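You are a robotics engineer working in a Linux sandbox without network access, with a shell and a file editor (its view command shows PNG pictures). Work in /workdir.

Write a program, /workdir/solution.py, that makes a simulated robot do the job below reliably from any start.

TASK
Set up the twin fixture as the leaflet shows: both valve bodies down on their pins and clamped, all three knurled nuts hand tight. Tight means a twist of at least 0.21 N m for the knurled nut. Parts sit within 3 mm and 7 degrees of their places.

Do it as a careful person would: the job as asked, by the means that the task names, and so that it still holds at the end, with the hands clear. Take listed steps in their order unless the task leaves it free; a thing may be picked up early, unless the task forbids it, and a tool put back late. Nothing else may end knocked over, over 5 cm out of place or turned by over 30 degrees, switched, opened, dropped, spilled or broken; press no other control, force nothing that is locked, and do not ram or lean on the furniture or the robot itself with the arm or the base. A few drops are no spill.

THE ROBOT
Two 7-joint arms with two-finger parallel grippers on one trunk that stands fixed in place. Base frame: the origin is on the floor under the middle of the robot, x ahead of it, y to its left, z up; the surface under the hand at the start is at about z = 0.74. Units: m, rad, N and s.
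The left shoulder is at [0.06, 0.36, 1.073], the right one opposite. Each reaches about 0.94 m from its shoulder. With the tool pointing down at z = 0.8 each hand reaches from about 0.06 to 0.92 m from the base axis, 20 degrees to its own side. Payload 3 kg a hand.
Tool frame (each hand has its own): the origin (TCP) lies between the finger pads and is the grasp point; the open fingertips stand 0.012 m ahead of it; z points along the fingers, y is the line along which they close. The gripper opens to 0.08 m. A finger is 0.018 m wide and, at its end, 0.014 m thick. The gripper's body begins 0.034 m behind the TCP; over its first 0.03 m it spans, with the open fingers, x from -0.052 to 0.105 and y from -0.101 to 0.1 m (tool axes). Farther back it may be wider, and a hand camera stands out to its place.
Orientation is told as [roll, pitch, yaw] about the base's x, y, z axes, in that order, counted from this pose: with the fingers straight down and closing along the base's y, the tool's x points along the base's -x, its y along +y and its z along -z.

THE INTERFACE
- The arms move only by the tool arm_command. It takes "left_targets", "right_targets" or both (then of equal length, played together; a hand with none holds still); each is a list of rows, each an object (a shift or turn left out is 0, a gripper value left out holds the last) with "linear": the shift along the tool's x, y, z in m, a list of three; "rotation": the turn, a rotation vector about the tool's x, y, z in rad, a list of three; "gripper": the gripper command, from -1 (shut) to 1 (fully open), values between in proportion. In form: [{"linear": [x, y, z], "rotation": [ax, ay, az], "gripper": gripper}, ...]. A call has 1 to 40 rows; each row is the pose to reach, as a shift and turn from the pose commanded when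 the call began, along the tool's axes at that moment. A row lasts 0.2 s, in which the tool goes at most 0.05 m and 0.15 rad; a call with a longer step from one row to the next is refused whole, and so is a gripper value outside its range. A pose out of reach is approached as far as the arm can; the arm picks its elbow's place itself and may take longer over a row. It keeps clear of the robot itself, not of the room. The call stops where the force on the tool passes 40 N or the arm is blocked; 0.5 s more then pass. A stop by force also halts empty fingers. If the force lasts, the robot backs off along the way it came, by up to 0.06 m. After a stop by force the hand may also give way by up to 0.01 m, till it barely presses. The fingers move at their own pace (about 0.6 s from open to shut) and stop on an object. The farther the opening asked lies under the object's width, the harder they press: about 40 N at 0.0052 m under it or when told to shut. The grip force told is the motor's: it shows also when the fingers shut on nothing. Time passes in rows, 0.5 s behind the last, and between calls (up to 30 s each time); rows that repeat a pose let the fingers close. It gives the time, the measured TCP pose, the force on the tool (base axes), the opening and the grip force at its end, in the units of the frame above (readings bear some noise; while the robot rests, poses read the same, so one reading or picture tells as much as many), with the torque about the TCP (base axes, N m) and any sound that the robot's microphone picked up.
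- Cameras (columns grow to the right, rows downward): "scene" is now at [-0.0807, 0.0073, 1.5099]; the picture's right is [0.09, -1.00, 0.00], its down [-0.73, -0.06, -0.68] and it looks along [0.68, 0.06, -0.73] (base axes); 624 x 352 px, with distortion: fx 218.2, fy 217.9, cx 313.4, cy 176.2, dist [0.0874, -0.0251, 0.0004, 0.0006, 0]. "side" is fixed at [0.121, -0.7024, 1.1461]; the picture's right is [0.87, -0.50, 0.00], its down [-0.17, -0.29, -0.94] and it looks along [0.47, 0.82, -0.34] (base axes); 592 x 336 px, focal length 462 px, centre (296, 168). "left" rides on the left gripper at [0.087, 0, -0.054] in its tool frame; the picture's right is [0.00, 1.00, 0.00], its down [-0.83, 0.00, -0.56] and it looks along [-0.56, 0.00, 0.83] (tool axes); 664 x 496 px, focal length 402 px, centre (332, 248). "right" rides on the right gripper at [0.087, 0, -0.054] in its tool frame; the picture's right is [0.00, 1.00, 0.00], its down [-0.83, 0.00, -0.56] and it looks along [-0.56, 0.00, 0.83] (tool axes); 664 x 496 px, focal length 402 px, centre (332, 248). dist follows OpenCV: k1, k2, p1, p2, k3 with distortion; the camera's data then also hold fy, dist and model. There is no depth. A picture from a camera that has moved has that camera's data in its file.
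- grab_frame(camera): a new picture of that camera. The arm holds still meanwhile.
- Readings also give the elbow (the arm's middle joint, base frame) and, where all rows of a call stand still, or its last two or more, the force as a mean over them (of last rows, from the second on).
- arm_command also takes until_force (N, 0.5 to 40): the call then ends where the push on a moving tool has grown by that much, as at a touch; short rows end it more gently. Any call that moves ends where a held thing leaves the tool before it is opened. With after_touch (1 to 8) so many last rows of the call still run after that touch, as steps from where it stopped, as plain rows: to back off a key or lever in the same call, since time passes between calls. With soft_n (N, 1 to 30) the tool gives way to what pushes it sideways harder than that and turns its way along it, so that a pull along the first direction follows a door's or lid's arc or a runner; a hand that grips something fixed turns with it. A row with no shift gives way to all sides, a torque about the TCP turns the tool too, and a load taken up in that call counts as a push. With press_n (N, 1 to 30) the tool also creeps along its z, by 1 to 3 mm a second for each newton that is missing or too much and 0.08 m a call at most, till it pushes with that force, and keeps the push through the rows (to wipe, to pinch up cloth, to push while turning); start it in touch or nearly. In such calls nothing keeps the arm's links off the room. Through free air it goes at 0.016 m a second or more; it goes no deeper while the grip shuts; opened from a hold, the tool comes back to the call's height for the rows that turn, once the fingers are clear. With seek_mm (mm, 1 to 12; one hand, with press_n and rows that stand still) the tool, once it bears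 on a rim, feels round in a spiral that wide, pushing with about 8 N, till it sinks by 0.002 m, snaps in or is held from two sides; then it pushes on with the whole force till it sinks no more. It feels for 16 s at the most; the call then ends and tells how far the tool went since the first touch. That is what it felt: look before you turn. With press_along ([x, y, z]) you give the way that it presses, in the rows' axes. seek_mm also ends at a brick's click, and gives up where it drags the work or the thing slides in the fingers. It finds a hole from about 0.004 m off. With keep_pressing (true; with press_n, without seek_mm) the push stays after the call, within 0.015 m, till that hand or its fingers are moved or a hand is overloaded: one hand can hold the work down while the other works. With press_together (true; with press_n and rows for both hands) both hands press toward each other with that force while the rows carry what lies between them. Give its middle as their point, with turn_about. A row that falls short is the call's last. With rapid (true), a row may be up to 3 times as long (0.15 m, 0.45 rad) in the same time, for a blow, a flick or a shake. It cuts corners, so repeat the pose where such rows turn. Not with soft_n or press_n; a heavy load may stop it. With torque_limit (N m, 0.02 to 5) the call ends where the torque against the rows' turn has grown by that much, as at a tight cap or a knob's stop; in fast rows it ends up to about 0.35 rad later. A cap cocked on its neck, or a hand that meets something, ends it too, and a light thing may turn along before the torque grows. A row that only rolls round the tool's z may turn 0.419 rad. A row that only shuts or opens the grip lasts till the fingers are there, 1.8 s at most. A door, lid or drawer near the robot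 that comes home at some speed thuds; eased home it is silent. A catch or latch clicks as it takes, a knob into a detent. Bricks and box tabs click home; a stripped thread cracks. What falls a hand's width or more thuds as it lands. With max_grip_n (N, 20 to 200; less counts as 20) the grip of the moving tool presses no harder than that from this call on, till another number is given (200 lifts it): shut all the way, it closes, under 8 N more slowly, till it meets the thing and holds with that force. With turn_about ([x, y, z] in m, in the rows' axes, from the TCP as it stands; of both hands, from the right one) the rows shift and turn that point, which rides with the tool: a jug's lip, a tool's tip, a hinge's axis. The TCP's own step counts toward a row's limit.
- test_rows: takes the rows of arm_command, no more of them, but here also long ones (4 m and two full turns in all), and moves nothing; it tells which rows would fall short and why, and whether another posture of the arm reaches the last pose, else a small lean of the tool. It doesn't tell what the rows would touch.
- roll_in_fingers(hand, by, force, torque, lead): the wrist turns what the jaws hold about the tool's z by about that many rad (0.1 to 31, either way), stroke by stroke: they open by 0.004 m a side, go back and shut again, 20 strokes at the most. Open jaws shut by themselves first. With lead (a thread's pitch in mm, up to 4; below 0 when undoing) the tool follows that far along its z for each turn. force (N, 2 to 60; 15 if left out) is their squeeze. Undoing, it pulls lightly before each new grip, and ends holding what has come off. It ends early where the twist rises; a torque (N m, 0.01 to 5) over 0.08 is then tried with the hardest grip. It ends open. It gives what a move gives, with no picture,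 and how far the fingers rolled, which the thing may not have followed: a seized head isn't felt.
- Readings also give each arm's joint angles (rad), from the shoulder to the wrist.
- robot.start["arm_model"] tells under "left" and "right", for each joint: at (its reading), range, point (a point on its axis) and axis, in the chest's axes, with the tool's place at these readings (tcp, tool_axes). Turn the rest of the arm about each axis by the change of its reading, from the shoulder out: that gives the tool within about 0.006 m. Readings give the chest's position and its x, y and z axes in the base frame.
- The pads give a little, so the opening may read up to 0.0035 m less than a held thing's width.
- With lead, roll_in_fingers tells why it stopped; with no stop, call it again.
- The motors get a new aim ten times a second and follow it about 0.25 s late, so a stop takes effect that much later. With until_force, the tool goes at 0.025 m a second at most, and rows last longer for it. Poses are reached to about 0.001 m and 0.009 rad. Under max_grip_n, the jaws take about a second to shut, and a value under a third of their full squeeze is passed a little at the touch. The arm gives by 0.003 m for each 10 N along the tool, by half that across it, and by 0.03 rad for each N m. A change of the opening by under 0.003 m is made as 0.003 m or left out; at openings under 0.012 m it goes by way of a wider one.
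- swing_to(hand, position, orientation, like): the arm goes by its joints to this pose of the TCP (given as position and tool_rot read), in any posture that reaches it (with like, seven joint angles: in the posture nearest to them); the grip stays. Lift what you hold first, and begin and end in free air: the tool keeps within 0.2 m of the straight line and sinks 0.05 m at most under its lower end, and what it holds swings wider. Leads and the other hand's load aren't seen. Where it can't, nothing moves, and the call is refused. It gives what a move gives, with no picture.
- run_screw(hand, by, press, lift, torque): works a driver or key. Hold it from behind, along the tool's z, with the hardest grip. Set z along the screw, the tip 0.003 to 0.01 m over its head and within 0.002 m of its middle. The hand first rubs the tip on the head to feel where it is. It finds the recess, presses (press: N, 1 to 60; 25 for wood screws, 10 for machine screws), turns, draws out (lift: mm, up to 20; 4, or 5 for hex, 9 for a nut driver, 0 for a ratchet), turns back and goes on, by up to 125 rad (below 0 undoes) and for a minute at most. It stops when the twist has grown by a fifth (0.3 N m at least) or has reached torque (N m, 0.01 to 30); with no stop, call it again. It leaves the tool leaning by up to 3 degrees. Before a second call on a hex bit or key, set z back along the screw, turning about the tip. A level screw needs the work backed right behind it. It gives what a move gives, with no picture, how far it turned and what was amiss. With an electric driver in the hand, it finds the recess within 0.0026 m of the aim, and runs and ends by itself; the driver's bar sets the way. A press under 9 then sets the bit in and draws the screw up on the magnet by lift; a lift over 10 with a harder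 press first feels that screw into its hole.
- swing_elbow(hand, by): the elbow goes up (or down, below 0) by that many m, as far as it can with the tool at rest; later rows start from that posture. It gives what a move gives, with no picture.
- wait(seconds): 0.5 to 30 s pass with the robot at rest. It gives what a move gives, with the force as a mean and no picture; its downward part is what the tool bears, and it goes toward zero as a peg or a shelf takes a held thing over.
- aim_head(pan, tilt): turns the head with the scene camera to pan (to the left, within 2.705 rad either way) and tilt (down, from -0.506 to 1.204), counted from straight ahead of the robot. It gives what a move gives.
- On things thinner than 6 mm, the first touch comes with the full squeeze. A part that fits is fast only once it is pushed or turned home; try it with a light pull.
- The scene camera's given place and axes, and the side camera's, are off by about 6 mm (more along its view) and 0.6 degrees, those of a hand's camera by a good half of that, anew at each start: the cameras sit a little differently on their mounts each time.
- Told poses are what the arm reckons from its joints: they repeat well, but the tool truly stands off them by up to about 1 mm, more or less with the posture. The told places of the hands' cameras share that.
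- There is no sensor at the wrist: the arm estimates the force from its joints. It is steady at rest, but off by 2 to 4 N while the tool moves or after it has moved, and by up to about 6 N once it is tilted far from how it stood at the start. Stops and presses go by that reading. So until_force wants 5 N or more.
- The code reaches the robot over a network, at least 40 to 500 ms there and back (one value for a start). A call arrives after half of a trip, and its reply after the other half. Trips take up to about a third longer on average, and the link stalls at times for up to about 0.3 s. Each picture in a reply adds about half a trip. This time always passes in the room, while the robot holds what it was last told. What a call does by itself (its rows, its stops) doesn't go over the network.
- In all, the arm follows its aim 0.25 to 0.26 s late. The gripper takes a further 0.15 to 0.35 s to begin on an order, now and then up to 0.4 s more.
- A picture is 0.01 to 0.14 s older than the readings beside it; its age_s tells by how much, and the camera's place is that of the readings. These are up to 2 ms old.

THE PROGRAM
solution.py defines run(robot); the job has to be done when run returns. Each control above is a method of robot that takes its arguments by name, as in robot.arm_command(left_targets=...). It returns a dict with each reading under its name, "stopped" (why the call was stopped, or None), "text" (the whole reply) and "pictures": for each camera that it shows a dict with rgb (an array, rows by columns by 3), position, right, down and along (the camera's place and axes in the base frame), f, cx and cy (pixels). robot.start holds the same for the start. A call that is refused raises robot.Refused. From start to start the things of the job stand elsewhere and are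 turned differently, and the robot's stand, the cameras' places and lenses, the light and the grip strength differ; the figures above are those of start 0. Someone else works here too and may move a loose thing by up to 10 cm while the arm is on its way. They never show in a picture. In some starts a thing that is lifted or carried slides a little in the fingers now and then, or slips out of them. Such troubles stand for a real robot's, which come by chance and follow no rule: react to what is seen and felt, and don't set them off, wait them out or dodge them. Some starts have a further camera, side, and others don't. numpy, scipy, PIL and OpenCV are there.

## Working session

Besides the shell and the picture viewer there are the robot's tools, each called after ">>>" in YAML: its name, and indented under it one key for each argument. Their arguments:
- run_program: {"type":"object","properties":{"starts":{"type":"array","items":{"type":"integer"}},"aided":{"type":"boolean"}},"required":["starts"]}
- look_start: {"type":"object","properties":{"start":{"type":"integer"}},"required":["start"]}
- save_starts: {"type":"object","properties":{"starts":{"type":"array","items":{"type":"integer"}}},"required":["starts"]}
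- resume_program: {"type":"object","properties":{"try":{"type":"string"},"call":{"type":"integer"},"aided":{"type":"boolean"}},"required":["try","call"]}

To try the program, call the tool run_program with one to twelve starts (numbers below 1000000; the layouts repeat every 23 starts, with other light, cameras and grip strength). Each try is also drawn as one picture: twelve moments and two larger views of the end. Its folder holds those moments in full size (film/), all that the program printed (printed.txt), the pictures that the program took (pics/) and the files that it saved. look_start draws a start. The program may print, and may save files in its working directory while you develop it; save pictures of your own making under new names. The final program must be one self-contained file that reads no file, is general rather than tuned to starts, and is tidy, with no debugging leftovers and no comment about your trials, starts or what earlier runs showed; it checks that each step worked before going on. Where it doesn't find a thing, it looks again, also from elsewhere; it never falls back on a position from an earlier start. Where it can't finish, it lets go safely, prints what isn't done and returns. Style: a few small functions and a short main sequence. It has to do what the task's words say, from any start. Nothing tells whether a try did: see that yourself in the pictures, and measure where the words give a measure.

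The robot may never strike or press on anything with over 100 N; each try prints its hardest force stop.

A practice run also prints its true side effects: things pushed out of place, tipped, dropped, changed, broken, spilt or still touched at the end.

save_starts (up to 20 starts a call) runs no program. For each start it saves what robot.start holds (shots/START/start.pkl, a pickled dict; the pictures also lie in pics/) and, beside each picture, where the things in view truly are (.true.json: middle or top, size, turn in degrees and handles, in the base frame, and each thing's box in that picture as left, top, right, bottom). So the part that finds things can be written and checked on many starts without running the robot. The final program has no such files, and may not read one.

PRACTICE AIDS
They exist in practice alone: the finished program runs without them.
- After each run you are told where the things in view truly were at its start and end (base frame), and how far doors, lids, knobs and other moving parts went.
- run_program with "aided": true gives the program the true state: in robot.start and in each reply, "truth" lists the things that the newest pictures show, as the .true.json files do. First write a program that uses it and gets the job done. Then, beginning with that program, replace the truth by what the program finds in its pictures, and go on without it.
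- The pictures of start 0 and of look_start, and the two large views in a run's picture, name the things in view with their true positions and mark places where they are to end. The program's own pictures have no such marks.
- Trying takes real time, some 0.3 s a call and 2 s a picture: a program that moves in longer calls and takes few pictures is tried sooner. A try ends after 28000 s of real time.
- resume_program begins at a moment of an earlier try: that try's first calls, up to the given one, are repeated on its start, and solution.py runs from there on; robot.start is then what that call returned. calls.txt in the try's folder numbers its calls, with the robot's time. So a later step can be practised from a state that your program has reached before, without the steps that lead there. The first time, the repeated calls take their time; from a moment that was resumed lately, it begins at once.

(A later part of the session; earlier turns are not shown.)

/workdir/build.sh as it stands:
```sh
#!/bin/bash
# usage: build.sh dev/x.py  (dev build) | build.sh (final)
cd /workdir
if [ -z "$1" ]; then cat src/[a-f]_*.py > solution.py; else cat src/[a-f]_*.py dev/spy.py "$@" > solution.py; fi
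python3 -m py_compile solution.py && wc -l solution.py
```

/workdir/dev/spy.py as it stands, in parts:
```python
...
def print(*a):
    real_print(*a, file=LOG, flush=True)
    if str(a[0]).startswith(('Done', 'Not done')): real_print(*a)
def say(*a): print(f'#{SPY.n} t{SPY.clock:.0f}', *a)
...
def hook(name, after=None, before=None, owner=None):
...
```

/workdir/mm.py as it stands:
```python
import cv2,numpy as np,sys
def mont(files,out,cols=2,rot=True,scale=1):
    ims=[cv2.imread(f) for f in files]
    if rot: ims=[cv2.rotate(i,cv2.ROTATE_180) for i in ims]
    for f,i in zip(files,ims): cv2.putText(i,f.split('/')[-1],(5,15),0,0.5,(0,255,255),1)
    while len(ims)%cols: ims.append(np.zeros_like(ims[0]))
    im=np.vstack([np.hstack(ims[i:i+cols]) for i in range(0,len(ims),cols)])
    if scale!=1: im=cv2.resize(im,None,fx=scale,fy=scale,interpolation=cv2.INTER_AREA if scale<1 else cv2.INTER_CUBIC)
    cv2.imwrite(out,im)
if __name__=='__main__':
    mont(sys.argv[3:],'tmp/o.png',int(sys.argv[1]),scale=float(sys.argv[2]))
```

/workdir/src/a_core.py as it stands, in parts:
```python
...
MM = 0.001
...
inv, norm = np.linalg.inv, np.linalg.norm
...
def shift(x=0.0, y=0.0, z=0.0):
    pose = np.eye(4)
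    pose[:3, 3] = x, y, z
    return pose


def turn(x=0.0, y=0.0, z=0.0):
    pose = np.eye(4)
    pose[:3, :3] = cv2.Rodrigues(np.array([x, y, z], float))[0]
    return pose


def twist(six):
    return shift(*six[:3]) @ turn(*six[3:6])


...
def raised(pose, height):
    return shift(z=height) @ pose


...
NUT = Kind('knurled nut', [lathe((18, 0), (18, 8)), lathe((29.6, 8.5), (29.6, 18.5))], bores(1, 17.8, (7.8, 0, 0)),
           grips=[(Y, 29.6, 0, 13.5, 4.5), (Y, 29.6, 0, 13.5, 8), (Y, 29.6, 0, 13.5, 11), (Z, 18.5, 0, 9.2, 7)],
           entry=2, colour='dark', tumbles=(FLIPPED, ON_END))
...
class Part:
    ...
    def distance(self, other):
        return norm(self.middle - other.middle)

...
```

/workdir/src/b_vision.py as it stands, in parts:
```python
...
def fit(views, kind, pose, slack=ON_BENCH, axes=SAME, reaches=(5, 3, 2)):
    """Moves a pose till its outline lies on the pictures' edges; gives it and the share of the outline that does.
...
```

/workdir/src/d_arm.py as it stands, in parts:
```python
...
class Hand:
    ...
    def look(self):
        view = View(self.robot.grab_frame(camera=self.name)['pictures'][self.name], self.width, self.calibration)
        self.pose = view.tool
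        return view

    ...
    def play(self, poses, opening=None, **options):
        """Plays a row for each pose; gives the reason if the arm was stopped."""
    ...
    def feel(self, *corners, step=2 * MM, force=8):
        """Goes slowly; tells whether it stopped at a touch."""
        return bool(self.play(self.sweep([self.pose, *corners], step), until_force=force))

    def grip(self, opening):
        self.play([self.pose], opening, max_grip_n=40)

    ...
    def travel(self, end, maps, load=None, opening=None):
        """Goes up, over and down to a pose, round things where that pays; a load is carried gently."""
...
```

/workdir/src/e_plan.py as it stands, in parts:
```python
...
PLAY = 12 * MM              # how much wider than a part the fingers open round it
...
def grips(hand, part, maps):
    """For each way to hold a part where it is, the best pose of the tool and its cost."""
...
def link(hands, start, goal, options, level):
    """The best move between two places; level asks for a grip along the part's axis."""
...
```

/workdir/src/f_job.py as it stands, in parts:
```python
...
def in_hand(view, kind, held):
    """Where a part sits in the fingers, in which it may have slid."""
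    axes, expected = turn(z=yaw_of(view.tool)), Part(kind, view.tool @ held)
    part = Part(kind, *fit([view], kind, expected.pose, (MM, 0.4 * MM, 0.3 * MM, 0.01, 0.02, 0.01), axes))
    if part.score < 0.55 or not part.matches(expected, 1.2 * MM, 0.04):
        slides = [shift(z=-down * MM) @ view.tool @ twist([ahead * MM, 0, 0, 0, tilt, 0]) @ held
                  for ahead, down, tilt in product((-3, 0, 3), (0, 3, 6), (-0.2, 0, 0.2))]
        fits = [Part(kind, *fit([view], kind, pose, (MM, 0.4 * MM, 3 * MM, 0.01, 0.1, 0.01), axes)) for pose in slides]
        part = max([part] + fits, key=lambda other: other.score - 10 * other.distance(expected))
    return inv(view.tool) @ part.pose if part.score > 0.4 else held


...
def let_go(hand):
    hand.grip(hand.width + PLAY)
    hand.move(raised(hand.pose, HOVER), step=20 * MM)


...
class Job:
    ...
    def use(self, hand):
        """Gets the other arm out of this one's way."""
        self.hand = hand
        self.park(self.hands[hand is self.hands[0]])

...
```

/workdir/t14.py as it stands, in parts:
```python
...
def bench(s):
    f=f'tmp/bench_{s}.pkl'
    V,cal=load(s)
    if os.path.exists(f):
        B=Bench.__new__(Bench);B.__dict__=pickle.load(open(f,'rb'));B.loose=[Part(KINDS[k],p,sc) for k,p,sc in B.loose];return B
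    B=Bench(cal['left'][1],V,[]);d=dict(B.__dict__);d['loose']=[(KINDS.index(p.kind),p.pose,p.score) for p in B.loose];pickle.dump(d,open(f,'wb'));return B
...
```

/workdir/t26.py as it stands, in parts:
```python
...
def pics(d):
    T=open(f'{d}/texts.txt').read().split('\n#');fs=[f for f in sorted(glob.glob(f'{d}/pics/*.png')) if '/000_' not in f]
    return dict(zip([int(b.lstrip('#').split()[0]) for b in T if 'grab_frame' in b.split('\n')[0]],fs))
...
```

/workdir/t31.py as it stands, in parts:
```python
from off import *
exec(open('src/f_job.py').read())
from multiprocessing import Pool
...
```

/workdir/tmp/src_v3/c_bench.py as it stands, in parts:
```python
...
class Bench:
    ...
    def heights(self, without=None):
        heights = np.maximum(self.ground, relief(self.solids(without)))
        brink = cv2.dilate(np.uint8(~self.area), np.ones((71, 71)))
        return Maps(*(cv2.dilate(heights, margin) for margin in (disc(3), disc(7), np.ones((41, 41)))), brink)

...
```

```bash
cd /workdir && python3 - <<'EOF'
def sub(f,a,b):
    s=open(f).read();assert s.count(a)==1,(f,a,s.count(a));open(f,'w').write(s.replace(a,b))
sub('src/f_job.py',"""        slides = [shift(z=-down * MM) @ view.tool @ twist([ahead * MM, 0, 0, 0, tilt, 0]) @ held
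                  for ahead, down, tilt in product((-3, 0, 3), (0, 3, 6), (-0.2, 0, 0.2))]
        fits = [Part(kind, *fit([view], kind, pose, (MM, 0.4 * MM, 3 * MM, 0.01, 0.1, 0.01), axes)) for pose in slides]
        part = max([part] + fits, key=lambda other: other.score - 10 * other.distance(expected))
""","""        slides = [shift(z=-down * MM) @ view.tool @ turn(y=tilt) @ held for down, tilt in product((0, 3, 6), (-0.15, 0, 0.15))]
        fits = [Part(kind, *fit([view], kind, pose, (0.5 * MM, 0.4 * MM, 3 * MM, 0.01, 0.1, 0.01), axes)) for pose in slides]
        part = max([part] + [slid for slid in fits if slid.score > 0.55], key=lambda other: other.score - 20 * other.distance(expected))
""")
EOF
for d in runs/012_* runs/014_*; do [ $d = runs/014_start1 ] && continue; grep -B2 -A5 -E "not where|in the way|met something|grip missed" $d/printed.txt | grep -v "seated False" | grep -E " -> |not where|in the way|met some|missed|located" | sed "s|^|${d#runs/} |" | sed 's/array//g' | cut -c1-330; done
```

```text
012_start0 #182 t361 strap clamp STOPOVER right c115.6 w70 (0.511,-0.095,0.018) y-19 p45 st0.569 w-1.6 -> (0.586,0.220,0.043) y0 p-45 st0.634 w-1.6
012_start0 strap clamp: it is not where it was seen
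012_start0 #192 t383    search -> False [(([ 498.7, -100.9,  747.2]), 0.99, 1)] TRUE [([0.64, -0.011, 0.796], 0), ([0.498, -0.101, 0.746], 0)]
012_start0 #194 t390 strap clamp left c0.3 w26 (0.499,-0.101,0.015) y-109 p-0 st0.559 w-0.3 -> (0.641,0.211,0.065) y-90 p-0 st0.515 w-0.5
012_start2 #173 t398 strap clamp right c0.5 w26 (0.625,-0.514,0.014) y-17 p-0 st0.510 w-0.8 -> (0.589,0.060,0.064) y90 p-0 st0.591 w0.1
012_start2 strap clamp: it is not where it was seen
012_start2 #183 t419    search -> False [(([ 628.7, -584.4,  746.2]), 0.86, 1)] TRUE [([0.63, -0.584, 0.746], 0), ([0.59, -0.161, 0.796], 0)]
012_start2 #184 t419 strap clamp right c2.3 w26 (0.653,-0.589,0.016) y-11 p5 st0.575 w-0.6 -> (0.589,0.085,0.066) y90 p5 st0.618 w0.1
012_start6 #139 t325    located [-0.6  0.1  0. ] 0.8deg sc 0.90 loose 10  true [(([ 0.9,  0.9, -1. ]), -94.0, 90)]
012_start6 heel post: the fingers met something
012_start6 #149 t344    search -> False [(([536.2, 359.8, 749. ]), 0.85, 0)] TRUE [([0.536, 0.361, 0.748], 90), ([0.64, -0.134, 0.772], 0)]
014_start11 #211 t398 washer right c1.6 w23 (0.831,-0.207,0.031) y1 p-5 st0.689 w-1.0 -> (0.690,0.099,0.078) y90 p-5 st0.683 w0.2
014_start11 #213 t403    located [-1.1 -0.3  0. ] 0.0deg sc 0.74 loose 5  true [(([ 1.1,  0. , -0.2]), -96.0, 0)]
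014_start11 washer: something is in the way
014_start11 #221 t416    search -> False [(([ 838.6, -148.6,  763.2]), 0.35, 1), (([ 830.8, -207.4,  763.2]), 0.77, 1)] TRUE [([0.838, -0.147, 0.763], 0), ([0.832, -0.207, 0.763], 0)]
014_start11 #222 t416 washer right c2.3 w23 (0.837,-0.148,0.031) y-15 p-10 st0.697 w-1.3 -> (0.689,0.099,0.078) y45 p-10 st0.660 w-0.6
014_start17 #278 t616 washer right c1.0 w23 (0.825,-0.332,0.032) y54 p-5 st0.674 w0.1 -> (0.739,0.054,0.078) y30 p-5 st0.691 w-0.8
014_start17 #280 t622    located [-4.5  3.   0. ] 0.0deg sc 0.68 loose 4  true [(([ 1.2, -0.5, -0.4]), -125.0, 0)]
014_start17 washer: something is in the way
014_start17 #288 t637    search -> False [(([ 821.5, -328.5,  763.4]), 0.77, 1)] TRUE [([0.822, -0.329, 0.763], 0), ([0.74, -0.05, 0.804], 0), ([0.74, -0.154, 0.804], 0)]
014_start17 #289 t637 washer right c1.4 w23 (0.821,-0.328,0.032) y-45 p-5 st0.669 w-1.6 -> (0.739,0.054,0.078) y45 p-5 st0.692 w-0.5
014_start2 #425 t1334 knurled nut STOPOVER right c14.9 w30 (0.425,0.105,0.018) y45 p-30 st0.449 w-0.9 -> (0.542,0.070,0.036) y165 p60 st0.521 w1.4
014_start2 knurled nut: it is not where it was seen
014_start2 #435 t1361    search -> False [(([426.2, 115.1, 754.6]), 0.69, 0)] TRUE [([0.59, -0.154, 0.816], 0), ([0.59, -0.05, 0.816], 0)]
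014_start2 #437 t1374 knurled nut STOPOVER left c15.1 w30 (0.417,0.106,0.021) y-135 p55 st0.395 w-1.0 -> (0.428,0.156,0.022) y-75 p-35 st0.308 w-0.0
014_start21 #161 t342 bridge clamp right c0.2 w26 (0.785,-0.530,0.020) y-5 p-0 st0.665 w-0.6 -> (0.740,-0.050,0.065) y90 p-0 st0.663 w0.4
014_start21 bridge clamp: it is not where it was seen
014_start21 #171 t361    search -> False [(([ 710. , -518. ,  749.9]), 0.99, 1)] TRUE [([0.711, -0.519, 0.748], 0)]
014_start21 #172 t361 bridge clamp right c2.4 w26 (0.712,-0.518,0.020) y-7 p15 st0.646 w-0.7 -> (0.740,-0.048,0.065) y90 p15 st0.688 w0.4
014_start21 #211 t432 strap clamp STOPOVER right c113.6 w70 (0.631,-0.381,0.018) y-1 p-30 st0.431 w-0.8 -> (0.686,0.070,0.039) y-180 p60 st0.594 w1.8
014_start21 strap clamp: it is not where it was seen
014_start21 #221 t456    search -> False [(([ 635.6, -381.9,  747.4]), 0.95, 1)] TRUE [([0.636, -0.382, 0.746], 0), ([0.74, -0.162, 0.796], 0)]
014_start21 #222 t456 strap clamp right c2.8 w26 (0.636,-0.382,0.015) y89 p-5 st0.501 w0.8 -> (0.741,0.060,0.065) y90 p-5 st0.706 w0.2
014_start3 #73 t120 locating pin left c0.5 w8 (0.431,0.403,0.035) y-45 p-0 st0.299 w-0.1 -> (0.589,0.172,0.043) y-75 p-0 st0.481 w-0.2
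014_start3 #75 t125    located [ 2.2 -1.5  0. ] 0.0deg sc 0.89 loose 16  true [(([-0.9,  1.3,  1.8]), -5.0, 0)]
014_start3 locating pin: the grip missed
014_start3 #86 t145    search -> False [(([508.6, 284.3, 747.2]), 0.75, 0), (([770.4, 496.6, 755.2]), 0.52, 1), (([390.1, 342.1, 747.2]), 0.82, 0)] TRUE [([0.51, 0.284, 0.749], 90), ([0.391, 0.343, 0.749], 90), ([0.771, 0.496, 0.757], 0), ([0.59, 0.128, 0.765], 0)]
014_start3 #87 t145 locating pin left c0.9 w8 (0.770,0.497,0.035) y-89 p-0 st0.642 w-1.0 -> (0.589,0.172,0.043) y-90 p-0 st0.481 w-0.4
014_start3 #89 t152    located [ 0.6 -4.1  0. ] 0.0deg sc 0.80 loose 16  true [(([-0. ,  3.5,  1.8]), -5.0, 0)]
014_start3 locating pin: something is in the way
014_start3 #97 t167    search -> False [(([508.6, 284.3, 747.2]), 0.75, 0), (([390.1, 342.1, 747.2]), 0.82, 0), (([771.5, 495.1, 755.2]), 0.67, 1)] TRUE [([0.51, 0.284, 0.749], 90), ([0.391, 0.343, 0.749], 90), ([0.771, 0.496, 0.757], 0), ([0.59, 0.128, 0.765], 0)]
014_start3 #98 t167 locating pin left c1.1 w8 (0.772,0.495,0.035) y-14 p-0 st0.642 w0.3 -> (0.589,0.172,0.043) y-105 p-0 st0.481 w-0.7
014_start3 strap clamp: the fingers met something
014_start3 #321 t610    search -> False [(([425.2,   1.8, 744.2]), 0.99, 1)] TRUE [([0.59, 0.089, 0.796], 0), ([0.426, 0.001, 0.746], 0)]
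014_start3 #322 t610 strap clamp left c2.3 w26 (0.442,0.020,0.014) y-131 p-5 st0.438 w-0.8 -> (0.589,0.336,0.064) y-90 p-5 st0.446 w-0.7
014_start3 #371 t686 washer right c0.1 w23 (0.756,-0.126,0.029) y71 p-0 st0.653 w0.1 -> (0.589,0.200,0.076) y90 p-0 st0.684 w-0.0
014_start3 #373 t691    located [-6.3  0.7  0. ] 0.0deg sc 0.76 loose 5  true [(([1.3, 1.3, 2. ]), -122.0, 0)]
014_start3 washer: something is in the way
014_start3 #381 t706    search -> False [(([789.6, -76.3, 761. ]), 0.3, 1), (([ 749.8, -126.1,  761. ]), 0.62, 1)] TRUE [([0.783, -0.073, 0.763], 0), ([0.751, -0.124, 0.763], 0)]
014_start3 #382 t706 washer right c0.8 w23 (0.789,-0.077,0.029) y41 p-5 st0.685 w-0.4 -> (0.590,0.199,0.076) y105 p-5 st0.675 w0.2
014_start3 #384 t711    located [-8.1  1.5  0. ] 0.0deg sc 0.69 loose 5  true [(([1.5, 1.7, 2. ]), -122.0, 0)]
014_start3 washer: something is in the way
014_start3 #392 t725    search -> False [(([ 749.8, -126.1,  761. ]), 0.62, 1), (([781.6, -74. , 761. ]), 0.6, 1)] TRUE [([0.783, -0.073, 0.763], 0), ([0.751, -0.124, 0.763], 0)]
014_start3 #393 t725 washer right c0.2 w23 (0.750,-0.126,0.029) y-0 p-0 st0.648 w-1.1 -> (0.589,0.200,0.076) y75 p-0 st0.684 w-0.3
014_start4 #83 t174 locating pin STOPOVER left c14.9 w18 (0.595,0.100,0.037) y0 p-35 st0.446 w1.2 -> (0.592,-0.076,0.039) y-120 p55 st0.669 w-0.6
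014_start4 locating pin: it is not where it was seen
014_start4 #93 t194    search -> False [(([595.7, 100.4, 770.1]), 0.5, 0)] TRUE [([0.64, 0.022, 0.765], 0), ([0.64, 0.078, 0.765], 0), ([0.596, 0.1, 0.769], 90), ([0.64, -0.022, 0.765], 0)]
014_start4 #95 t205 locating pin STOPOVER right c15.0 w18 (0.595,0.100,0.037) y-0 p-35 st0.561 w-1.5 -> (0.591,0.005,0.039) y135 p55 st0.572 w1.0
014_start4 locating pin: it is not where it was seen
014_start4 #105 t227    search -> False [(([595.5, 100.1, 770.1]), 0.69, 0)] TRUE [([0.64, 0.022, 0.765], 0), ([0.64, 0.078, 0.765], 0), ([0.596, 0.1, 0.769], 90), ([0.64, -0.022, 0.765], 0)]
014_start4 #106 t227 locating pin STOPOVER right c15.8 w18 (0.593,0.100,0.036) y-180 p45 st0.553 w1.6 -> (0.594,-0.076,0.040) y75 p-45 st0.465 w0.0
014_start4 #118 t263 locating pin left c0.6 w8 (0.595,-0.070,0.058) y-105 p-0 st0.602 w-0.4 -> (0.640,0.122,0.046) y-75 p-0 st0.545 w-0.1
014_start4 locating pin: it is not where it was seen
014_start4 #128 t287    search -> False [(([ 629.4, -101.7,  770.1]), 0.5, 0)] TRUE [([0.64, 0.022, 0.765], 0), ([0.64, 0.078, 0.765], 0), ([0.63, -0.101, 0.769], 90), ([0.64, -0.022, 0.765], 0)]
014_start4 #130 t299 locating pin STOPOVER right c14.5 w18 (0.636,-0.108,0.037) y134 p-40 st0.613 w1.1 -> (0.482,-0.224,0.027) y60 p50 st0.519 w-0.0
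```

```bash
cd /workdir && sed -n '/^#74 /,/^#82 /p' runs/014_start3/texts.txt | grep -E "^#|left_position|left_width|left_finger|stopped|sound|heard|clock"; grep -E "^#(8[0-9]|9[0-9]) " runs/014_start3/printed.txt | cut -c1-150 | head; cat > t27.py <<'EOF'
from t26 import *
d='runs/014_start3';P=pics(d)
ks=[k for k in P if 74<k<87];print(ks)
for n in ks: cv2.imwrite(f'tmp/a{n}.png',cv2.imread(P[n]))
os.system('python3 mm.py 2 0.8 '+' '.join(f'tmp/a{n}.png' for n in ks[:4]))
EOF
python3 t27.py
```

```text
#74 arm_command {'left_targets': 16}
clock: 125.4
left_position: [0.4322, 0.4032, 0.8371]
left_width: 0.0381
left_finger_force: 0.1
#75 grab_frame {'camera': 'left'}
#76 arm_command {'left_targets': 1}
clock: 127.7
left_position: [0.4333, 0.4011, 0.8147]
left_width: 0.02
left_finger_force: 0.0
#77 arm_command {'left_targets': 9, 'until_force': 8}
clock: 130.1
left_position: [0.4332, 0.4014, 0.7749]
left_width: 0.02
left_finger_force: 0.1
#78 arm_command {'left_targets': 1, 'max_grip_n': 40}
clock: 131.3
left_position: [0.4333, 0.4014, 0.7748]
left_width: 0.0
left_finger_force: 25.2
#79 arm_command {'left_targets': 1, 'max_grip_n': 40}
clock: 132.3
left_position: [0.4333, 0.4015, 0.7748]
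left_width: 0.012
left_finger_force: 0.2
#80 arm_command {'left_targets': 3}
clock: 133.5
left_position: [0.4331, 0.4018, 0.8343]
left_width: 0.012
left_finger_force: 0.0
#81 arm_command {'left_targets': 20}
clock: 138.2
left_position: [0.4319, 0.4017, 0.9312]
left_width: 0.08
left_finger_force: 0.0
#82 grab_frame {'camera': 'left'}
#86 t145    seated False [0. 0. 0.] 0.0 
#86 t145    seated False [0. 0. 0.] 0.0 
#86 t145    seated False [0. 0. 0.] 0.0 
#86 t145    search -> False [(array([508.6, 284.3, 747.2]), 0.75, 0), (array([770.4, 496.6, 755.2]), 0.52, 1), (array([390.1, 342.1, 747.2]), 0.82, 0)
#87 t145 locating pin left c0.9 w8 (0.770,0.497,0.035) y-89 p-0 st0.642 w-1.0 -> (0.589,0.172,0.043) y-90 p-0 st0.481 w-0.4
#89 t152    located [ 0.6 -4.1  0. ] 0.0deg sc 0.80 loose 16  true [(array([-0. ,  3.5,  1.8]), -5.0, 0)]
#97 t167    seated False [0. 0. 0.] 0.0 
#97 t167    seated False [0. 0. 0.] 0.0 
#97 t167    seated False [0. 0. 0.] 0.0 
#97 t167    search -> False [(array([508.6, 284.3, 747.2]), 0.75, 0), (array([390.1, 342.1, 747.2]), 0.82, 0), (array([771.5, 495.1, 755.2]), 0.67, 1)
[75, 82, 84, 86]
```

View /workdir/tmp/o.png

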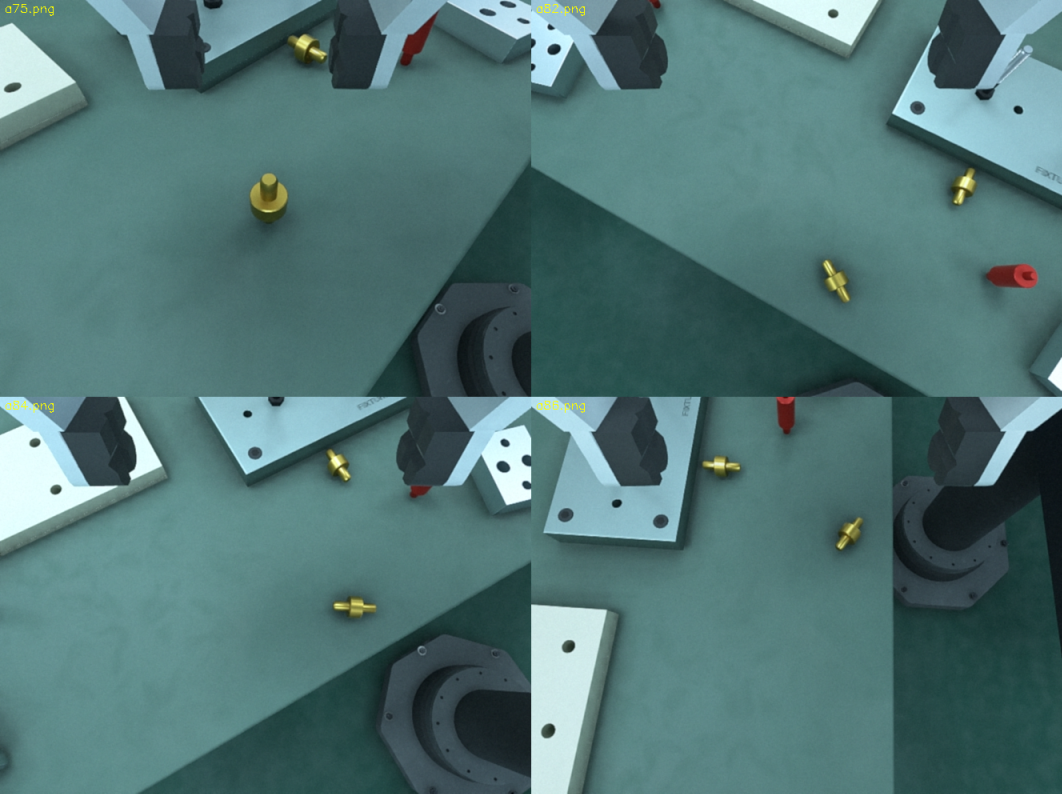

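```bash
cd /workdir && grep -h "twist" runs/014_*/printed.txt | cut -c1-260; cat dev/probe2.py
```

```text
#245 t674    roll [ 540.  -103.6  828.1] 1.937 3 the twist at the wrist rose to the torque asked for
#261 t858    roll [540.3  -0.2 826.4] 2.217 3 the twist at the wrist rose to the torque asked for
#276 t1029    roll [539.9 103.8 827. ] 1.536 3 the twist at the wrist rose to the torque asked for
#338 t1097    twist 0.34 |23| 13 25 35 31 33 26 25 34 32 38 31 32 22 18 20 15 16 14 23 22 16 12 18 32 20 17 11 10 |0| -3 |22| 13 11 14 18 11 13 15 -2 -1 0 13 23 36 37 29 30 29 30 26 32 37 41 32 36 |0|
#351 t1114    twist 0.38 |23| 42 41 38 35 38 35 |0|
#363 t1142    twist 0.36 |23| 48 56 53 58 |0|
#260 t637    roll [690.   -4.  824.6] 1.937 3 the twist at the wrist rose to the torque asked for
#275 t807    roll [690.5  99.  824.2] 2.88 3 the twist at the wrist rose to the torque asked for
#304 t1009    roll [690.2 204.4 826.2] 1.518 3 the twist at the wrist rose to the torque asked for
#318 t1026    twist 0.34 |21| 25 33 37 35 36 32 34 |0|
#335 t1045    twist 0.34 |21| 21 18 32 29 43 34 23 27 41 38 |0|
#354 t1066    twist 0.34 |21| 19 19 17 2 12 21 32 35 25 40 35 39 |0|
#220 t667    roll [639.9  45.9 823.1] 1.955 3 the twist at the wrist rose to the torque asked for
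#236 t862    roll [640.  149.8 823.2] 2.374 3 the twist at the wrist rose to the torque asked for
#251 t1042    roll [640.2 254.7 825.8] 2.374 3 the twist at the wrist rose to the torque asked for
#274 t1071    twist 0.37 |44| 18 21 19 30 38 32 32 27 19 17 30 29 38 35 42 50 |0|
#307 t1110    twist 0.35 |44| 7 1 0 -3 -7 -3 -5 9 7 16 18 25 26 24 35 29 24 29 19 11 23 36 31 42 41 40 |0|
#366 t1176    twist 0.39 |44| 2 2 6 19 16 -2 13 16 16 30 12 26 10 13 16 38 22 28 25 28 17 21 4 7 7 8 -1 -2 |0| -7 |44| 18 17 17 11 6 2 10 1 8 -1 11 13 28 25 18 34 34 34 46 34 49 |0|
#312 t840    roll [ 740.6 -154.4  823.6] 1.937 3 the twist at the wrist rose to the torque asked for
#327 t1028    roll [739.7 -51.4 826. ] 3.211 4 the twist at the wrist rose to the torque asked for
#354 t1236    roll [739.9  53.7 826.1] 1.937 3 the twist at the wrist rose to the torque asked for
#379 t1274    twist 0.35 |33| 14 16 20 19 13 13 20 16 28 25 32 30 39 28 26 44 42 |0|
#395 t1294    twist 0.34 |32| 3 3 26 30 32 40 38 30 37 |0|
#409 t1321    twist 0.41 |32| 26 39 42 47 44 47 |0|
#342 t964    roll [ 589.7 -154.1  826.9] 3.211 4 the twist at the wrist rose to the torque asked for
#358 t1150    roll [588.9 -50.5 826.2] 1.71 3 the twist at the wrist rose to the torque asked for
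#459 t1568    roll [589.8  53.9 826.3] 2.356 3 the twist at the wrist rose to the torque asked for
#472 t1589    twist 0.40 |25| 22 41 41 51 39 43 |0|
#507 t1640    twist 0.35 |25| 12 16 19 15 18 2 10 7 2 -4 4 13 30 24 25 30 23 37 33 28 22 29 31 40 40 32 37 |0|
#530 t1679    twist 0.35 |25| 38 32 25 18 24 20 24 16 31 31 34 28 38 35 46 |0|
#281 t722    roll [ 739.4 -153.9  825.1] 2.356 3 the twist at the wrist rose to the torque asked for
#296 t897    roll [738.9 -50.  825.2] 1.518 3 the twist at the wrist rose to the torque asked for
#312 t1084    roll [740.3  53.7 827.8] 2.356 3 the twist at the wrist rose to the torque asked for
#326 t1109    twist 0.40 |34| 49 49 33 27 45 35 |0|
#339 t1124    twist 0.40 |35| 36 36 36 43 51 39 |0|
#438 t1225    twist 0.23 |35| 17 12 15 15 22 19 19 29 22 27 19 13 14 14 14 4 2 -10 -9 1 1 2 4 -7 -6 11 15 17 |0| -25 |35| -11 -16 -5 2 3 6 11 20 14 17 21 28 22 21 29 13 20 3 -3 -13 -15 -17 -19 -32 -26 -37 -34 -41 |0| -26 |35| -15 -14 -14 -27 -16 -10 -29 -29 -3
#439 t1240    roll [740.5  53.4 826.7] 0.332 2 the twist at the wrist rose to the torque asked for
#468 t1270    twist 0.34 |35| 12 23 17 16 14 1 0 -2 -5 3 -6 -5 -8 -13 -14 -8 11 21 33 40 44 36 31 |0|
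#441 t982    roll [589.7  95.6 826.4] 1.937 3 the twist at the wrist rose to the torque asked for
#457 t1177    roll [589.4 199.5 821.8] 3.211 4 the twist at the wrist rose to the torque asked for
#472 t1366    roll [589.7 302.7 827.1] 2.548 5 the twist at the wrist rose to the torque asked for
#519 t1413    twist 0.35 |33| 14 19 14 10 15 16 9 6 10 -2 -4 -4 1 0 1 -6 -8 -14 -8 13 21 20 16 14 24 30 21 22 |0| -17 |32| -10 17 22 33 37 33 30 34 44 |0|
#617 t1504    twist 0.31 |32| 15 3 15 15 17 15 12 16 5 3 2 1 1 -4 -6 -5 -9 -10 -13 4 14 33 25 24 32 30 36 35 |0| -16 |32| 14 22 34 34 34 29 30 23 21 19 23 18 19 16 17 11 10 9 9 8 -6 4 -7 -4 -12 -12 -8 8 |0| -16 |32| -18 -15 -14 -4 5 19 27 23 27 29 28 28 26 27 
#649 t1534    twist 0.37 |32| 17 23 13 21 26 23 23 19 19 3 3 3 -7 -6 -11 -4 2 16 24 31 32 24 29 53 52 |0|
#317 t823    roll [640.1 -54.6 824. ] 1.937 3 the twist at the wrist rose to the torque asked for
#332 t997    roll [639.8  49.2 822.9] 2.182 3 the twist at the wrist rose to the torque asked for
#363 t1209    roll [639.4 153.9 829.2] 2.234 3 the twist at the wrist rose to the torque asked for
#376 t1234    twist 0.41 |25| 33 53 50 51 56 |0|
#421 t1287    twist 0.34 |25| 23 20 22 22 23 17 16 18 18 15 17 16 5 5 19 26 24 24 23 28 28 25 26 30 32 39 33 35 |0| 9 |25| 11 23 34 45 48 44 |0|
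#446 t1312    twist 0.38 |25| 35 31 27 26 25 28 28 29 28 23 23 21 16 28 38 46 48 50 |0|
#223 t663    roll [639.5 -54.  826.7] 2.601 3 the twist at the wrist rose to the torque asked for
#238 t838    roll [639.9  49.8 825.9] 1.937 3 the twist at the wrist rose to the torque asked for
#254 t1028    roll [640.2 153.5 829. ] 1.536 3 the twist at the wrist rose to the torque asked for
#274 t1062    twist 0.35 |37| 33 20 31 32 25 24 32 31 31 28 43 44 |0|
#288 t1091    twist 0.37 |37| 43 45 35 28 40 29 |0|
#312 t1120    twist 0.36 |37| 27 16 19 22 17 29 23 20 25 32 21 29 32 33 35 40 48 |0|
#286 t736    roll [689.8 -53.7 823.1] 1.955 3 the twist at the wrist rose to the torque asked for
#301 t908    roll [689.8  50.2 823. ] 1.937 3 the twist at the wrist rose to the torque asked for
#317 t1089    roll [690.  154.9 824.1] 1.484 3 the twist at the wrist rose to the torque asked for
#335 t1109    twist 0.36 |27| 30 27 11 21 15 32 36 36 24 42 46 |0|
#347 t1135    twist 0.35 |26| 58 56 48 46 |0|
#380 t1175    twist 0.34 |27| 22 33 19 19 27 26 39 19 35 22 45 23 10 2 13 0 11 3 9 22 26 38 42 47 31 |0|

def run(robot):
    global SPY
    SPY = Spy(robot)
    h = Hand(SPY, 'right')
    def nut():
        SPY.grab_frame(camera='right')
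        return [(t['centre'], t.get('yaw')) for t in SPY.truth if 'nut' in t['name'] and t['centre'][2] > .8]
    def rd(tag, pic=False):
        o = SPY.last
        say(tag, 'yaw %.3f' % o['right_tool_rot'][2], 'T', o['right_wrist_torque'], 'F', o['right_force'], 'w', o['right_width'], o['right_finger_force'], o['right_position'], nut() if pic else '')
    SPY.wait(seconds=0.5); rd('open', True)
    h.move(h.pose @ turn(z=0.1)); rd('free +'); h.move(h.pose @ turn(z=0.03)); rd('free +'); h.move(h.pose @ turn(z=-0.1)); rd('free -'); h.move(h.pose @ turn(z=-0.03)); rd('free -');h.move(h.pose @ turn(z=-0.1)); h.move(h.pose @ turn(z=0.1)); rd('free +')
    h.grip(0); rd('shut')
    for i in range(16):
        h.play([h.pose @ turn(z=0.025 if i < 8 else 0.06)]); rd(f'+{i}', i % 4 == 3)
    for i in range(16):
        h.play([h.pose @ turn(z=-0.025 if i < 8 else -0.06)]); rd(f'-{i}', i % 4 == 3)
    for i in range(24):
        h.play([h.pose @ turn(z=0.04)]); rd(f'+{i}', i % 3 == 2)
```

```bash
cd /workdir && ls -d runs/0{08,09,10,11,13}*; cut -c1-210 runs/013_start0/printed.txt | head -80; echo; cut -c1-200 runs/011_start0/printed.txt | head -40
```

```text
runs/008_start0
runs/009_start0
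runs/010_start0
runs/010_start2
runs/011_start0
runs/013_start0
#2 t688 open yaw 0.004 T [0.17, -0.08, -0.11] F [0.1, -0.4, -1.2] w 0.0442 0.1 [0.6407, -0.0041, 0.8264] [([0.64, -0.004, 0.816], 144.0)]
#3 t690 free + yaw -0.096 T [0.3, -0.1, 0.02] F [0.1, -1.3, -1.1] w 0.0442 0.1 [0.6406, -0.004, 0.8264] 
#4 t690 free + yaw -0.122 T [0.22, -0.13, 0.01] F [-0.2, -0.7, -1.8] w 0.0442 0.0 [0.6405, -0.0038, 0.8264] 
#5 t691 free - yaw -0.028 T [-0.02, -0.04, 0.01] F [0.2, -0.2, -1.2] w 0.0442 0.2 [0.6404, -0.0046, 0.8264] 
#6 t692 free - yaw 0.003 T [0.1, 0.02, 0.1] F [-0.5, -0.6, -1.0] w 0.0442 0.1 [0.6405, -0.004, 0.8267] 
#8 t694 free + yaw 0.007 T [0.12, -0.02, 0.03] F [-0.5, 0.5, -2.0] w 0.0442 0.0 [0.6406, -0.0043, 0.8266] 
#9 t695 shut yaw 0.005 T [0.24, -0.07, 0.02] F [-0.5, 1.9, -2.3] w 0.029 40.1 [0.6407, -0.0041, 0.8266] 
#10 t696 +0 yaw -0.010 T [0.02, 0.02, 0.41] F [-0.5, 0.9, -1.8] w 0.029 40.1 [0.6406, -0.0041, 0.8266] 
#11 t697 +1 yaw -0.030 T [0.14, 0.14, 0.41] F [0.5, 0.7, -2.1] w 0.029 40.0 [0.6406, -0.0041, 0.8266] 
#12 t698 +2 yaw -0.056 T [-0.1, -0.08, 0.45] F [-2.1, -0.2, -0.1] w 0.029 40.0 [0.6407, -0.0041, 0.8266] 
#14 t699 +3 yaw -0.080 T [-0.04, -0.1, 0.38] F [0.1, 0.9, -2.3] w 0.0293 40.5 [0.6407, -0.0041, 0.8266] [([0.64, -0.004, 0.816], 141.0)]
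#15 t700 +4 yaw -0.112 T [-0.02, 0.0, 0.27] F [1.0, 1.9, -1.7] w 0.0293 40.1 [0.6407, -0.0041, 0.8266] 
#16 t700 +5 yaw -0.131 T [-0.31, 0.09, 0.24] F [-0.4, 1.3, -0.5] w 0.0293 39.8 [0.6407, -0.0041, 0.8266] 
#17 t701 +6 yaw -0.161 T [0.07, -0.07, 0.17] F [1.4, 1.3, -1.5] w 0.0293 39.9 [0.6406, -0.0042, 0.8265] 
#19 t702 +7 yaw -0.187 T [-0.2, 0.02, 0.19] F [1.7, 1.4, -2.0] w 0.0293 39.6 [0.6406, -0.0042, 0.8265] [([0.64, -0.004, 0.816], 140.0)]
#20 t703 +8 yaw -0.244 T [0.32, 0.03, 0.31] F [0.6, -1.9, -1.3] w 0.0293 39.9 [0.6407, -0.0042, 0.8265] 
#21 t704 +9 yaw -0.311 T [0.32, 0.05, 0.09] F [-0.6, -2.7, -2.0] w 0.029 39.9 [0.6406, -0.0043, 0.8265] 
#22 t704 +10 yaw -0.370 T [0.03, -0.01, 0.06] F [-0.1, -0.4, -1.3] w 0.0288 40.1 [0.6405, -0.0043, 0.8265] 
#24 t705 +11 yaw -0.428 T [0.04, 0.13, 0.13] F [-0.1, -0.8, -2.0] w 0.0286 40.4 [0.6406, -0.0044, 0.8265] [([0.64, -0.004, 0.816], 139.0)]
#25 t706 +12 yaw -0.484 T [0.15, 0.02, 0.48] F [-0.3, -1.3, -1.1] w 0.0286 39.8 [0.6405, -0.0044, 0.8265] 
#26 t707 +13 yaw -0.538 T [-0.04, 0.16, 0.52] F [0.1, -0.7, -0.1] w 0.0286 39.9 [0.6404, -0.0044, 0.8265] 
#27 t708 +14 yaw -0.599 T [0.29, -0.3, 0.54] F [-1.6, -2.4, -0.7] w 0.0288 40.1 [0.6404, -0.0044, 0.8265] 
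#29 t709 +15 yaw -0.665 T [-0.09, 0.37, 0.28] F [1.7, -1.1, -1.3] w 0.0288 39.7 [0.6404, -0.0045, 0.8265] [([0.64, -0.004, 0.816], 133.0)]
#30 t710 -0 yaw -0.653 T [0.2, 0.12, -0.25] F [-1.0, -1.8, -1.0] w 0.0288 39.9 [0.6404, -0.0045, 0.8264] 
#31 t711 -1 yaw -0.626 T [0.09, 0.26, -0.1] F [1.2, -0.6, -0.8] w 0.0288 40.0 [0.6406, -0.0046, 0.8265] 
#32 t711 -2 yaw -0.604 T [0.26, 0.03, -0.11] F [1.1, -0.9, -1.4] w 0.0286 39.8 [0.6406, -0.0046, 0.8265] 
#34 t712 -3 yaw -0.581 T [0.15, 0.28, -0.09] F [0.2, -4.1, 0.3] w 0.0286 40.1 [0.6404, -0.0044, 0.8264] [([0.64, -0.004, 0.816], 134.0)]
#35 t713 -4 yaw -0.557 T [0.16, 0.31, -0.16] F [1.8, -1.6, -1.3] w 0.0286 39.9 [0.6403, -0.0043, 0.8264] 
#36 t714 -5 yaw -0.538 T [0.16, 0.23, -0.23] F [0.8, -0.9, -1.8] w 0.0286 40.3 [0.6402, -0.0042, 0.8264] 
#37 t715 -6 yaw -0.508 T [0.11, 0.37, -0.39] F [0.9, -1.4, -0.4] w 0.0286 39.6 [0.6403, -0.0043, 0.8264] 
#39 t716 -7 yaw -0.490 T [0.12, 0.3, -0.45] F [1.0, -1.4, -0.3] w 0.0286 40.0 [0.6404, -0.0043, 0.8265] [([0.64, -0.004, 0.816], 136.0)]
#40 t716 -8 yaw -0.424 T [-0.09, 0.25, -0.22] F [1.7, 0.8, -0.7] w 0.0286 40.3 [0.6404, -0.0043, 0.8265] 
#41 t717 -9 yaw -0.370 T [0.04, 0.05, -0.24] F [1.2, 0.8, -0.7] w 0.0286 39.8 [0.6404, -0.0042, 0.8265] 
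#42 t718 -10 yaw -0.306 T [0.12, -0.03, -0.38] F [1.7, 1.1, -1.0] w 0.0286 39.4 [0.6405, -0.0042, 0.8265] 
#44 t719 -11 yaw -0.243 T [0.37, -0.01, -0.32] F [0.8, 1.2, -0.5] w 0.0286 40.4 [0.6405, -0.0042, 0.8265] [([0.64, -0.004, 0.816], 149.0)]
#45 t720 -12 yaw -0.185 T [0.32, 0.17, -0.47] F [-0.7, -0.4, 0.4] w 0.0286 40.2 [0.6405, -0.0042, 0.8265] 
#46 t721 -13 yaw -0.122 T [0.1, 0.03, -0.42] F [0.4, 0.4, -0.6] w 0.0286 39.8 [0.6405, -0.0041, 0.8265] 
#47 t721 -14 yaw -0.061 T [0.03, -0.03, -0.24] F [-0.7, 0.7, -1.2] w 0.0286 40.2 [0.6405, -0.0041, 0.8265] 
#49 t722 -15 yaw 0.002 T [0.01, 0.09, -0.18] F [-0.5, 1.6, -0.4] w 0.0286 39.7 [0.6405, -0.0041, 0.8265] [([0.64, -0.004, 0.816], 163.0)]
#50 t723 +0 yaw -0.030 T [-0.08, 0.09, 0.14] F [0.1, 1.3, -0.8] w 0.0286 39.8 [0.6405, -0.0041, 0.8265] 
#51 t724 +1 yaw -0.066 T [-0.15, 0.16, 0.27] F [0.8, 0.4, -1.2] w 0.0286 39.5 [0.6404, -0.0041, 0.8265] 
#53 t725 +2 yaw -0.107 T [-0.01, 0.11, 0.32] F [1.1, 0.3, -1.6] w 0.0286 39.7 [0.6404, -0.0041, 0.8265] [([0.64, -0.004, 0.816], 158.0)]
#54 t726 +3 yaw -0.143 T [0.01, 0.1, 0.29] F [1.0, 0.6, -1.5] w 0.0286 39.5 [0.6404, -0.0042, 0.8265] 
#55 t726 +4 yaw -0.185 T [0.05, 0.14, 0.26] F [1.7, 1.0, -1.3] w 0.0286 40.0 [0.6404, -0.0042, 0.8265] 
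#57 t727 +5 yaw -0.225 T [0.03, -0.01, 0.22] F [0.4, 0.5, -1.6] w 0.0286 39.6 [0.6404, -0.0042, 0.8265] [([0.64, -0.004, 0.816], 152.0)]
#58 t728 +6 yaw -0.259 T [-0.09, 0.07, 0.32] F [0.0, -0.1, -1.7] w 0.0286 40.1 [0.6404, -0.0042, 0.8265] 
#59 t729 +7 yaw -0.300 T [0.0, -0.02, 0.42] F [-0.9, -0.8, -0.4] w 0.0286 39.8 [0.6404, -0.0042, 0.8265] 
#61 t730 +8 yaw -0.342 T [-0.03, -0.01, 0.44] F [0.0, -0.4, -0.8] w 0.0286 39.6 [0.6404, -0.0042, 0.8265] [([0.64, -0.004, 0.816], 147.0)]
#62 t731 +9 yaw -0.384 T [0.04, -0.03, 0.41] F [0.5, 1.0, -1.1] w 0.0286 40.2 [0.6403, -0.0042, 0.8265] 
#63 t732 +10 yaw -0.419 T [-0.16, -0.08, 0.45] F [0.2, 1.6, -0.9] w 0.0286 39.8 [0.6403, -0.0043, 0.8264] 
#65 t732 +11 yaw -0.459 T [-0.07, 0.04, 0.46] F [3.0, 1.4, -1.6] w 0.0286 39.7 [0.6403, -0.0043, 0.8264] [([0.64, -0.004, 0.816], 141.0)]
#66 t733 +12 yaw -0.501 T [-0.27, 0.24, 0.45] F [0.4, 0.1, -0.5] w 0.0286 39.5 [0.6403, -0.0043, 0.8264] 
#67 t734 +13 yaw -0.536 T [0.04, -0.03, 0.51] F [0.6, 0.7, -1.5] w 0.0288 39.9 [0.6403, -0.0043, 0.8264] 
#69 t735 +14 yaw -0.574 T [0.16, -0.02, 0.43] F [-0.3, -0.6, -0.7] w 0.0288 40.5 [0.6403, -0.0043, 0.8264] [([0.64, -0.004, 0.816], 136.0)]
#70 t736 +15 yaw -0.620 T [0.02, 0.22, 0.27] F [3.5, 2.1, -2.2] w 0.0288 40.4 [0.6402, -0.0043, 0.8264] 
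#71 t737 +16 yaw -0.662 T [0.03, 0.09, 0.32] F [0.9, 0.1, -2.7] w 0.029 40.0 [0.6403, -0.0044, 0.8264] 
#73 t738 +17 yaw -0.700 T [0.12, 0.21, 0.41] F [0.4, -0.8, -2.4] w 0.029 40.7 [0.64, -0.0042, 0.8264] [([0.64, -0.004, 0.816], 134.0)]
#74 t739 +18 yaw -0.742 T [-0.21, 0.33, 0.27] F [-0.8, 0.0, -0.2] w 0.0293 40.5 [0.6399, -0.0042, 0.8263] 
#75 t740 +19 yaw -0.785 T [-0.09, 0.28, 0.33] F [0.9, 1.2, -1.5] w 0.0293 40.0 [0.6402, -0.0045, 0.8263] 
#77 t740 +20 yaw -0.822 T [0.13, 0.04, 0.25] F [-0.9, -1.8, 0.4] w 0.0293 40.0 [0.6403, -0.0046, 0.8263] [([0.64, -0.004, 0.816], 134.0)]
#78 t741 +21 yaw -0.864 T [0.1, 0.2, 0.18] F [0.8, -0.8, -0.8] w 0.0293 40.4 [0.64, -0.0043, 0.8263] 
#79 t742 +22 yaw -0.909 T [-0.01, 0.01, 0.28] F [1.9, 1.0, -1.7] w 0.029 40.2 [0.64, -0.0043, 0.8263] 
#81 t743 +23 yaw -0.951 T [0.17, -0.02, 0.13] F [-2.3, -2.5, -1.0] w 0.029 39.9 [0.6402, -0.0047, 0.8262] [([0.64, -0.004, 0.816], 134.0)]

#1 t0 after 53 [(array([443., 163., 749.]), 89)]
#3 t104 down [(array([443., 163., 749.]), 90)]
#5 t106 shut [(array([443., 163., 749.]), 90)]
#5 t106 0.0
```

```bash
cd /workdir && cat > dev/probe3.py <<'EOF'

def probe(job):
    seats = [s for s in job.placed if s.kind is NUT]
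    maps = job.bench.heights(without=seats[0]); seat = seats[0]
    def yaw(h):
        SPY.grab_frame(camera=h.name)
        T = [t.get('yaw') for t in SPY.truth if 'nut' in t['name'] and norm(np.array(t['centre']) - seat.middle) < 0.02]
        return T[0] if T else None
    for seat in seats:
        maps = job.bench.heights(without=seat)
        move = link(job.hands, seat, seat, lambda hand, place: grips(hand, place, maps), True)
        h = move.hand; job.use(h)
        h.travel(raised(move.take, 30 * MM), job.bench.heights(), opening=move.width + PLAY)
        if yaw(h) is not None: break
    h.look(); h.feel(move.take, step=5 * MM)
    def stroke(tag, n, step, pics=False):
        T, Y, W = [], [], []
        for i in range(n):
            h.play([h.pose @ turn(z=step)]); T.append(round(h.torque[2] * 100)); W.append(round(h.width * 1e4) % 100)
            if pics and i % 3 == 2: Y.append(yaw(h))
        say('   PROBE', tag, T, Y, W if pics else '')
    say('   PROBE yaw', yaw(h))
    stroke('open-', 15, -0.04); stroke('open+', 15, 0.04)
    h.play([h.pose], 0, max_grip_n=200); say('   PROBE force', SPY.last[h.name + '_finger_force'])
    stroke('shut-', 15, -0.04, True); stroke('shut+', 36, 0.04, True)
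    h.grip(move.width + PLAY); h.move(h.pose @ turn(z=-1.44)); stroke('open+', 36, 0.04)
    let_go(h)
hook('set_up', lambda r, j: r.startswith('Done') and probe(j), owner=Job)
EOF
./build.sh dev/probe3.py
```

```text
1352 solution.py
```

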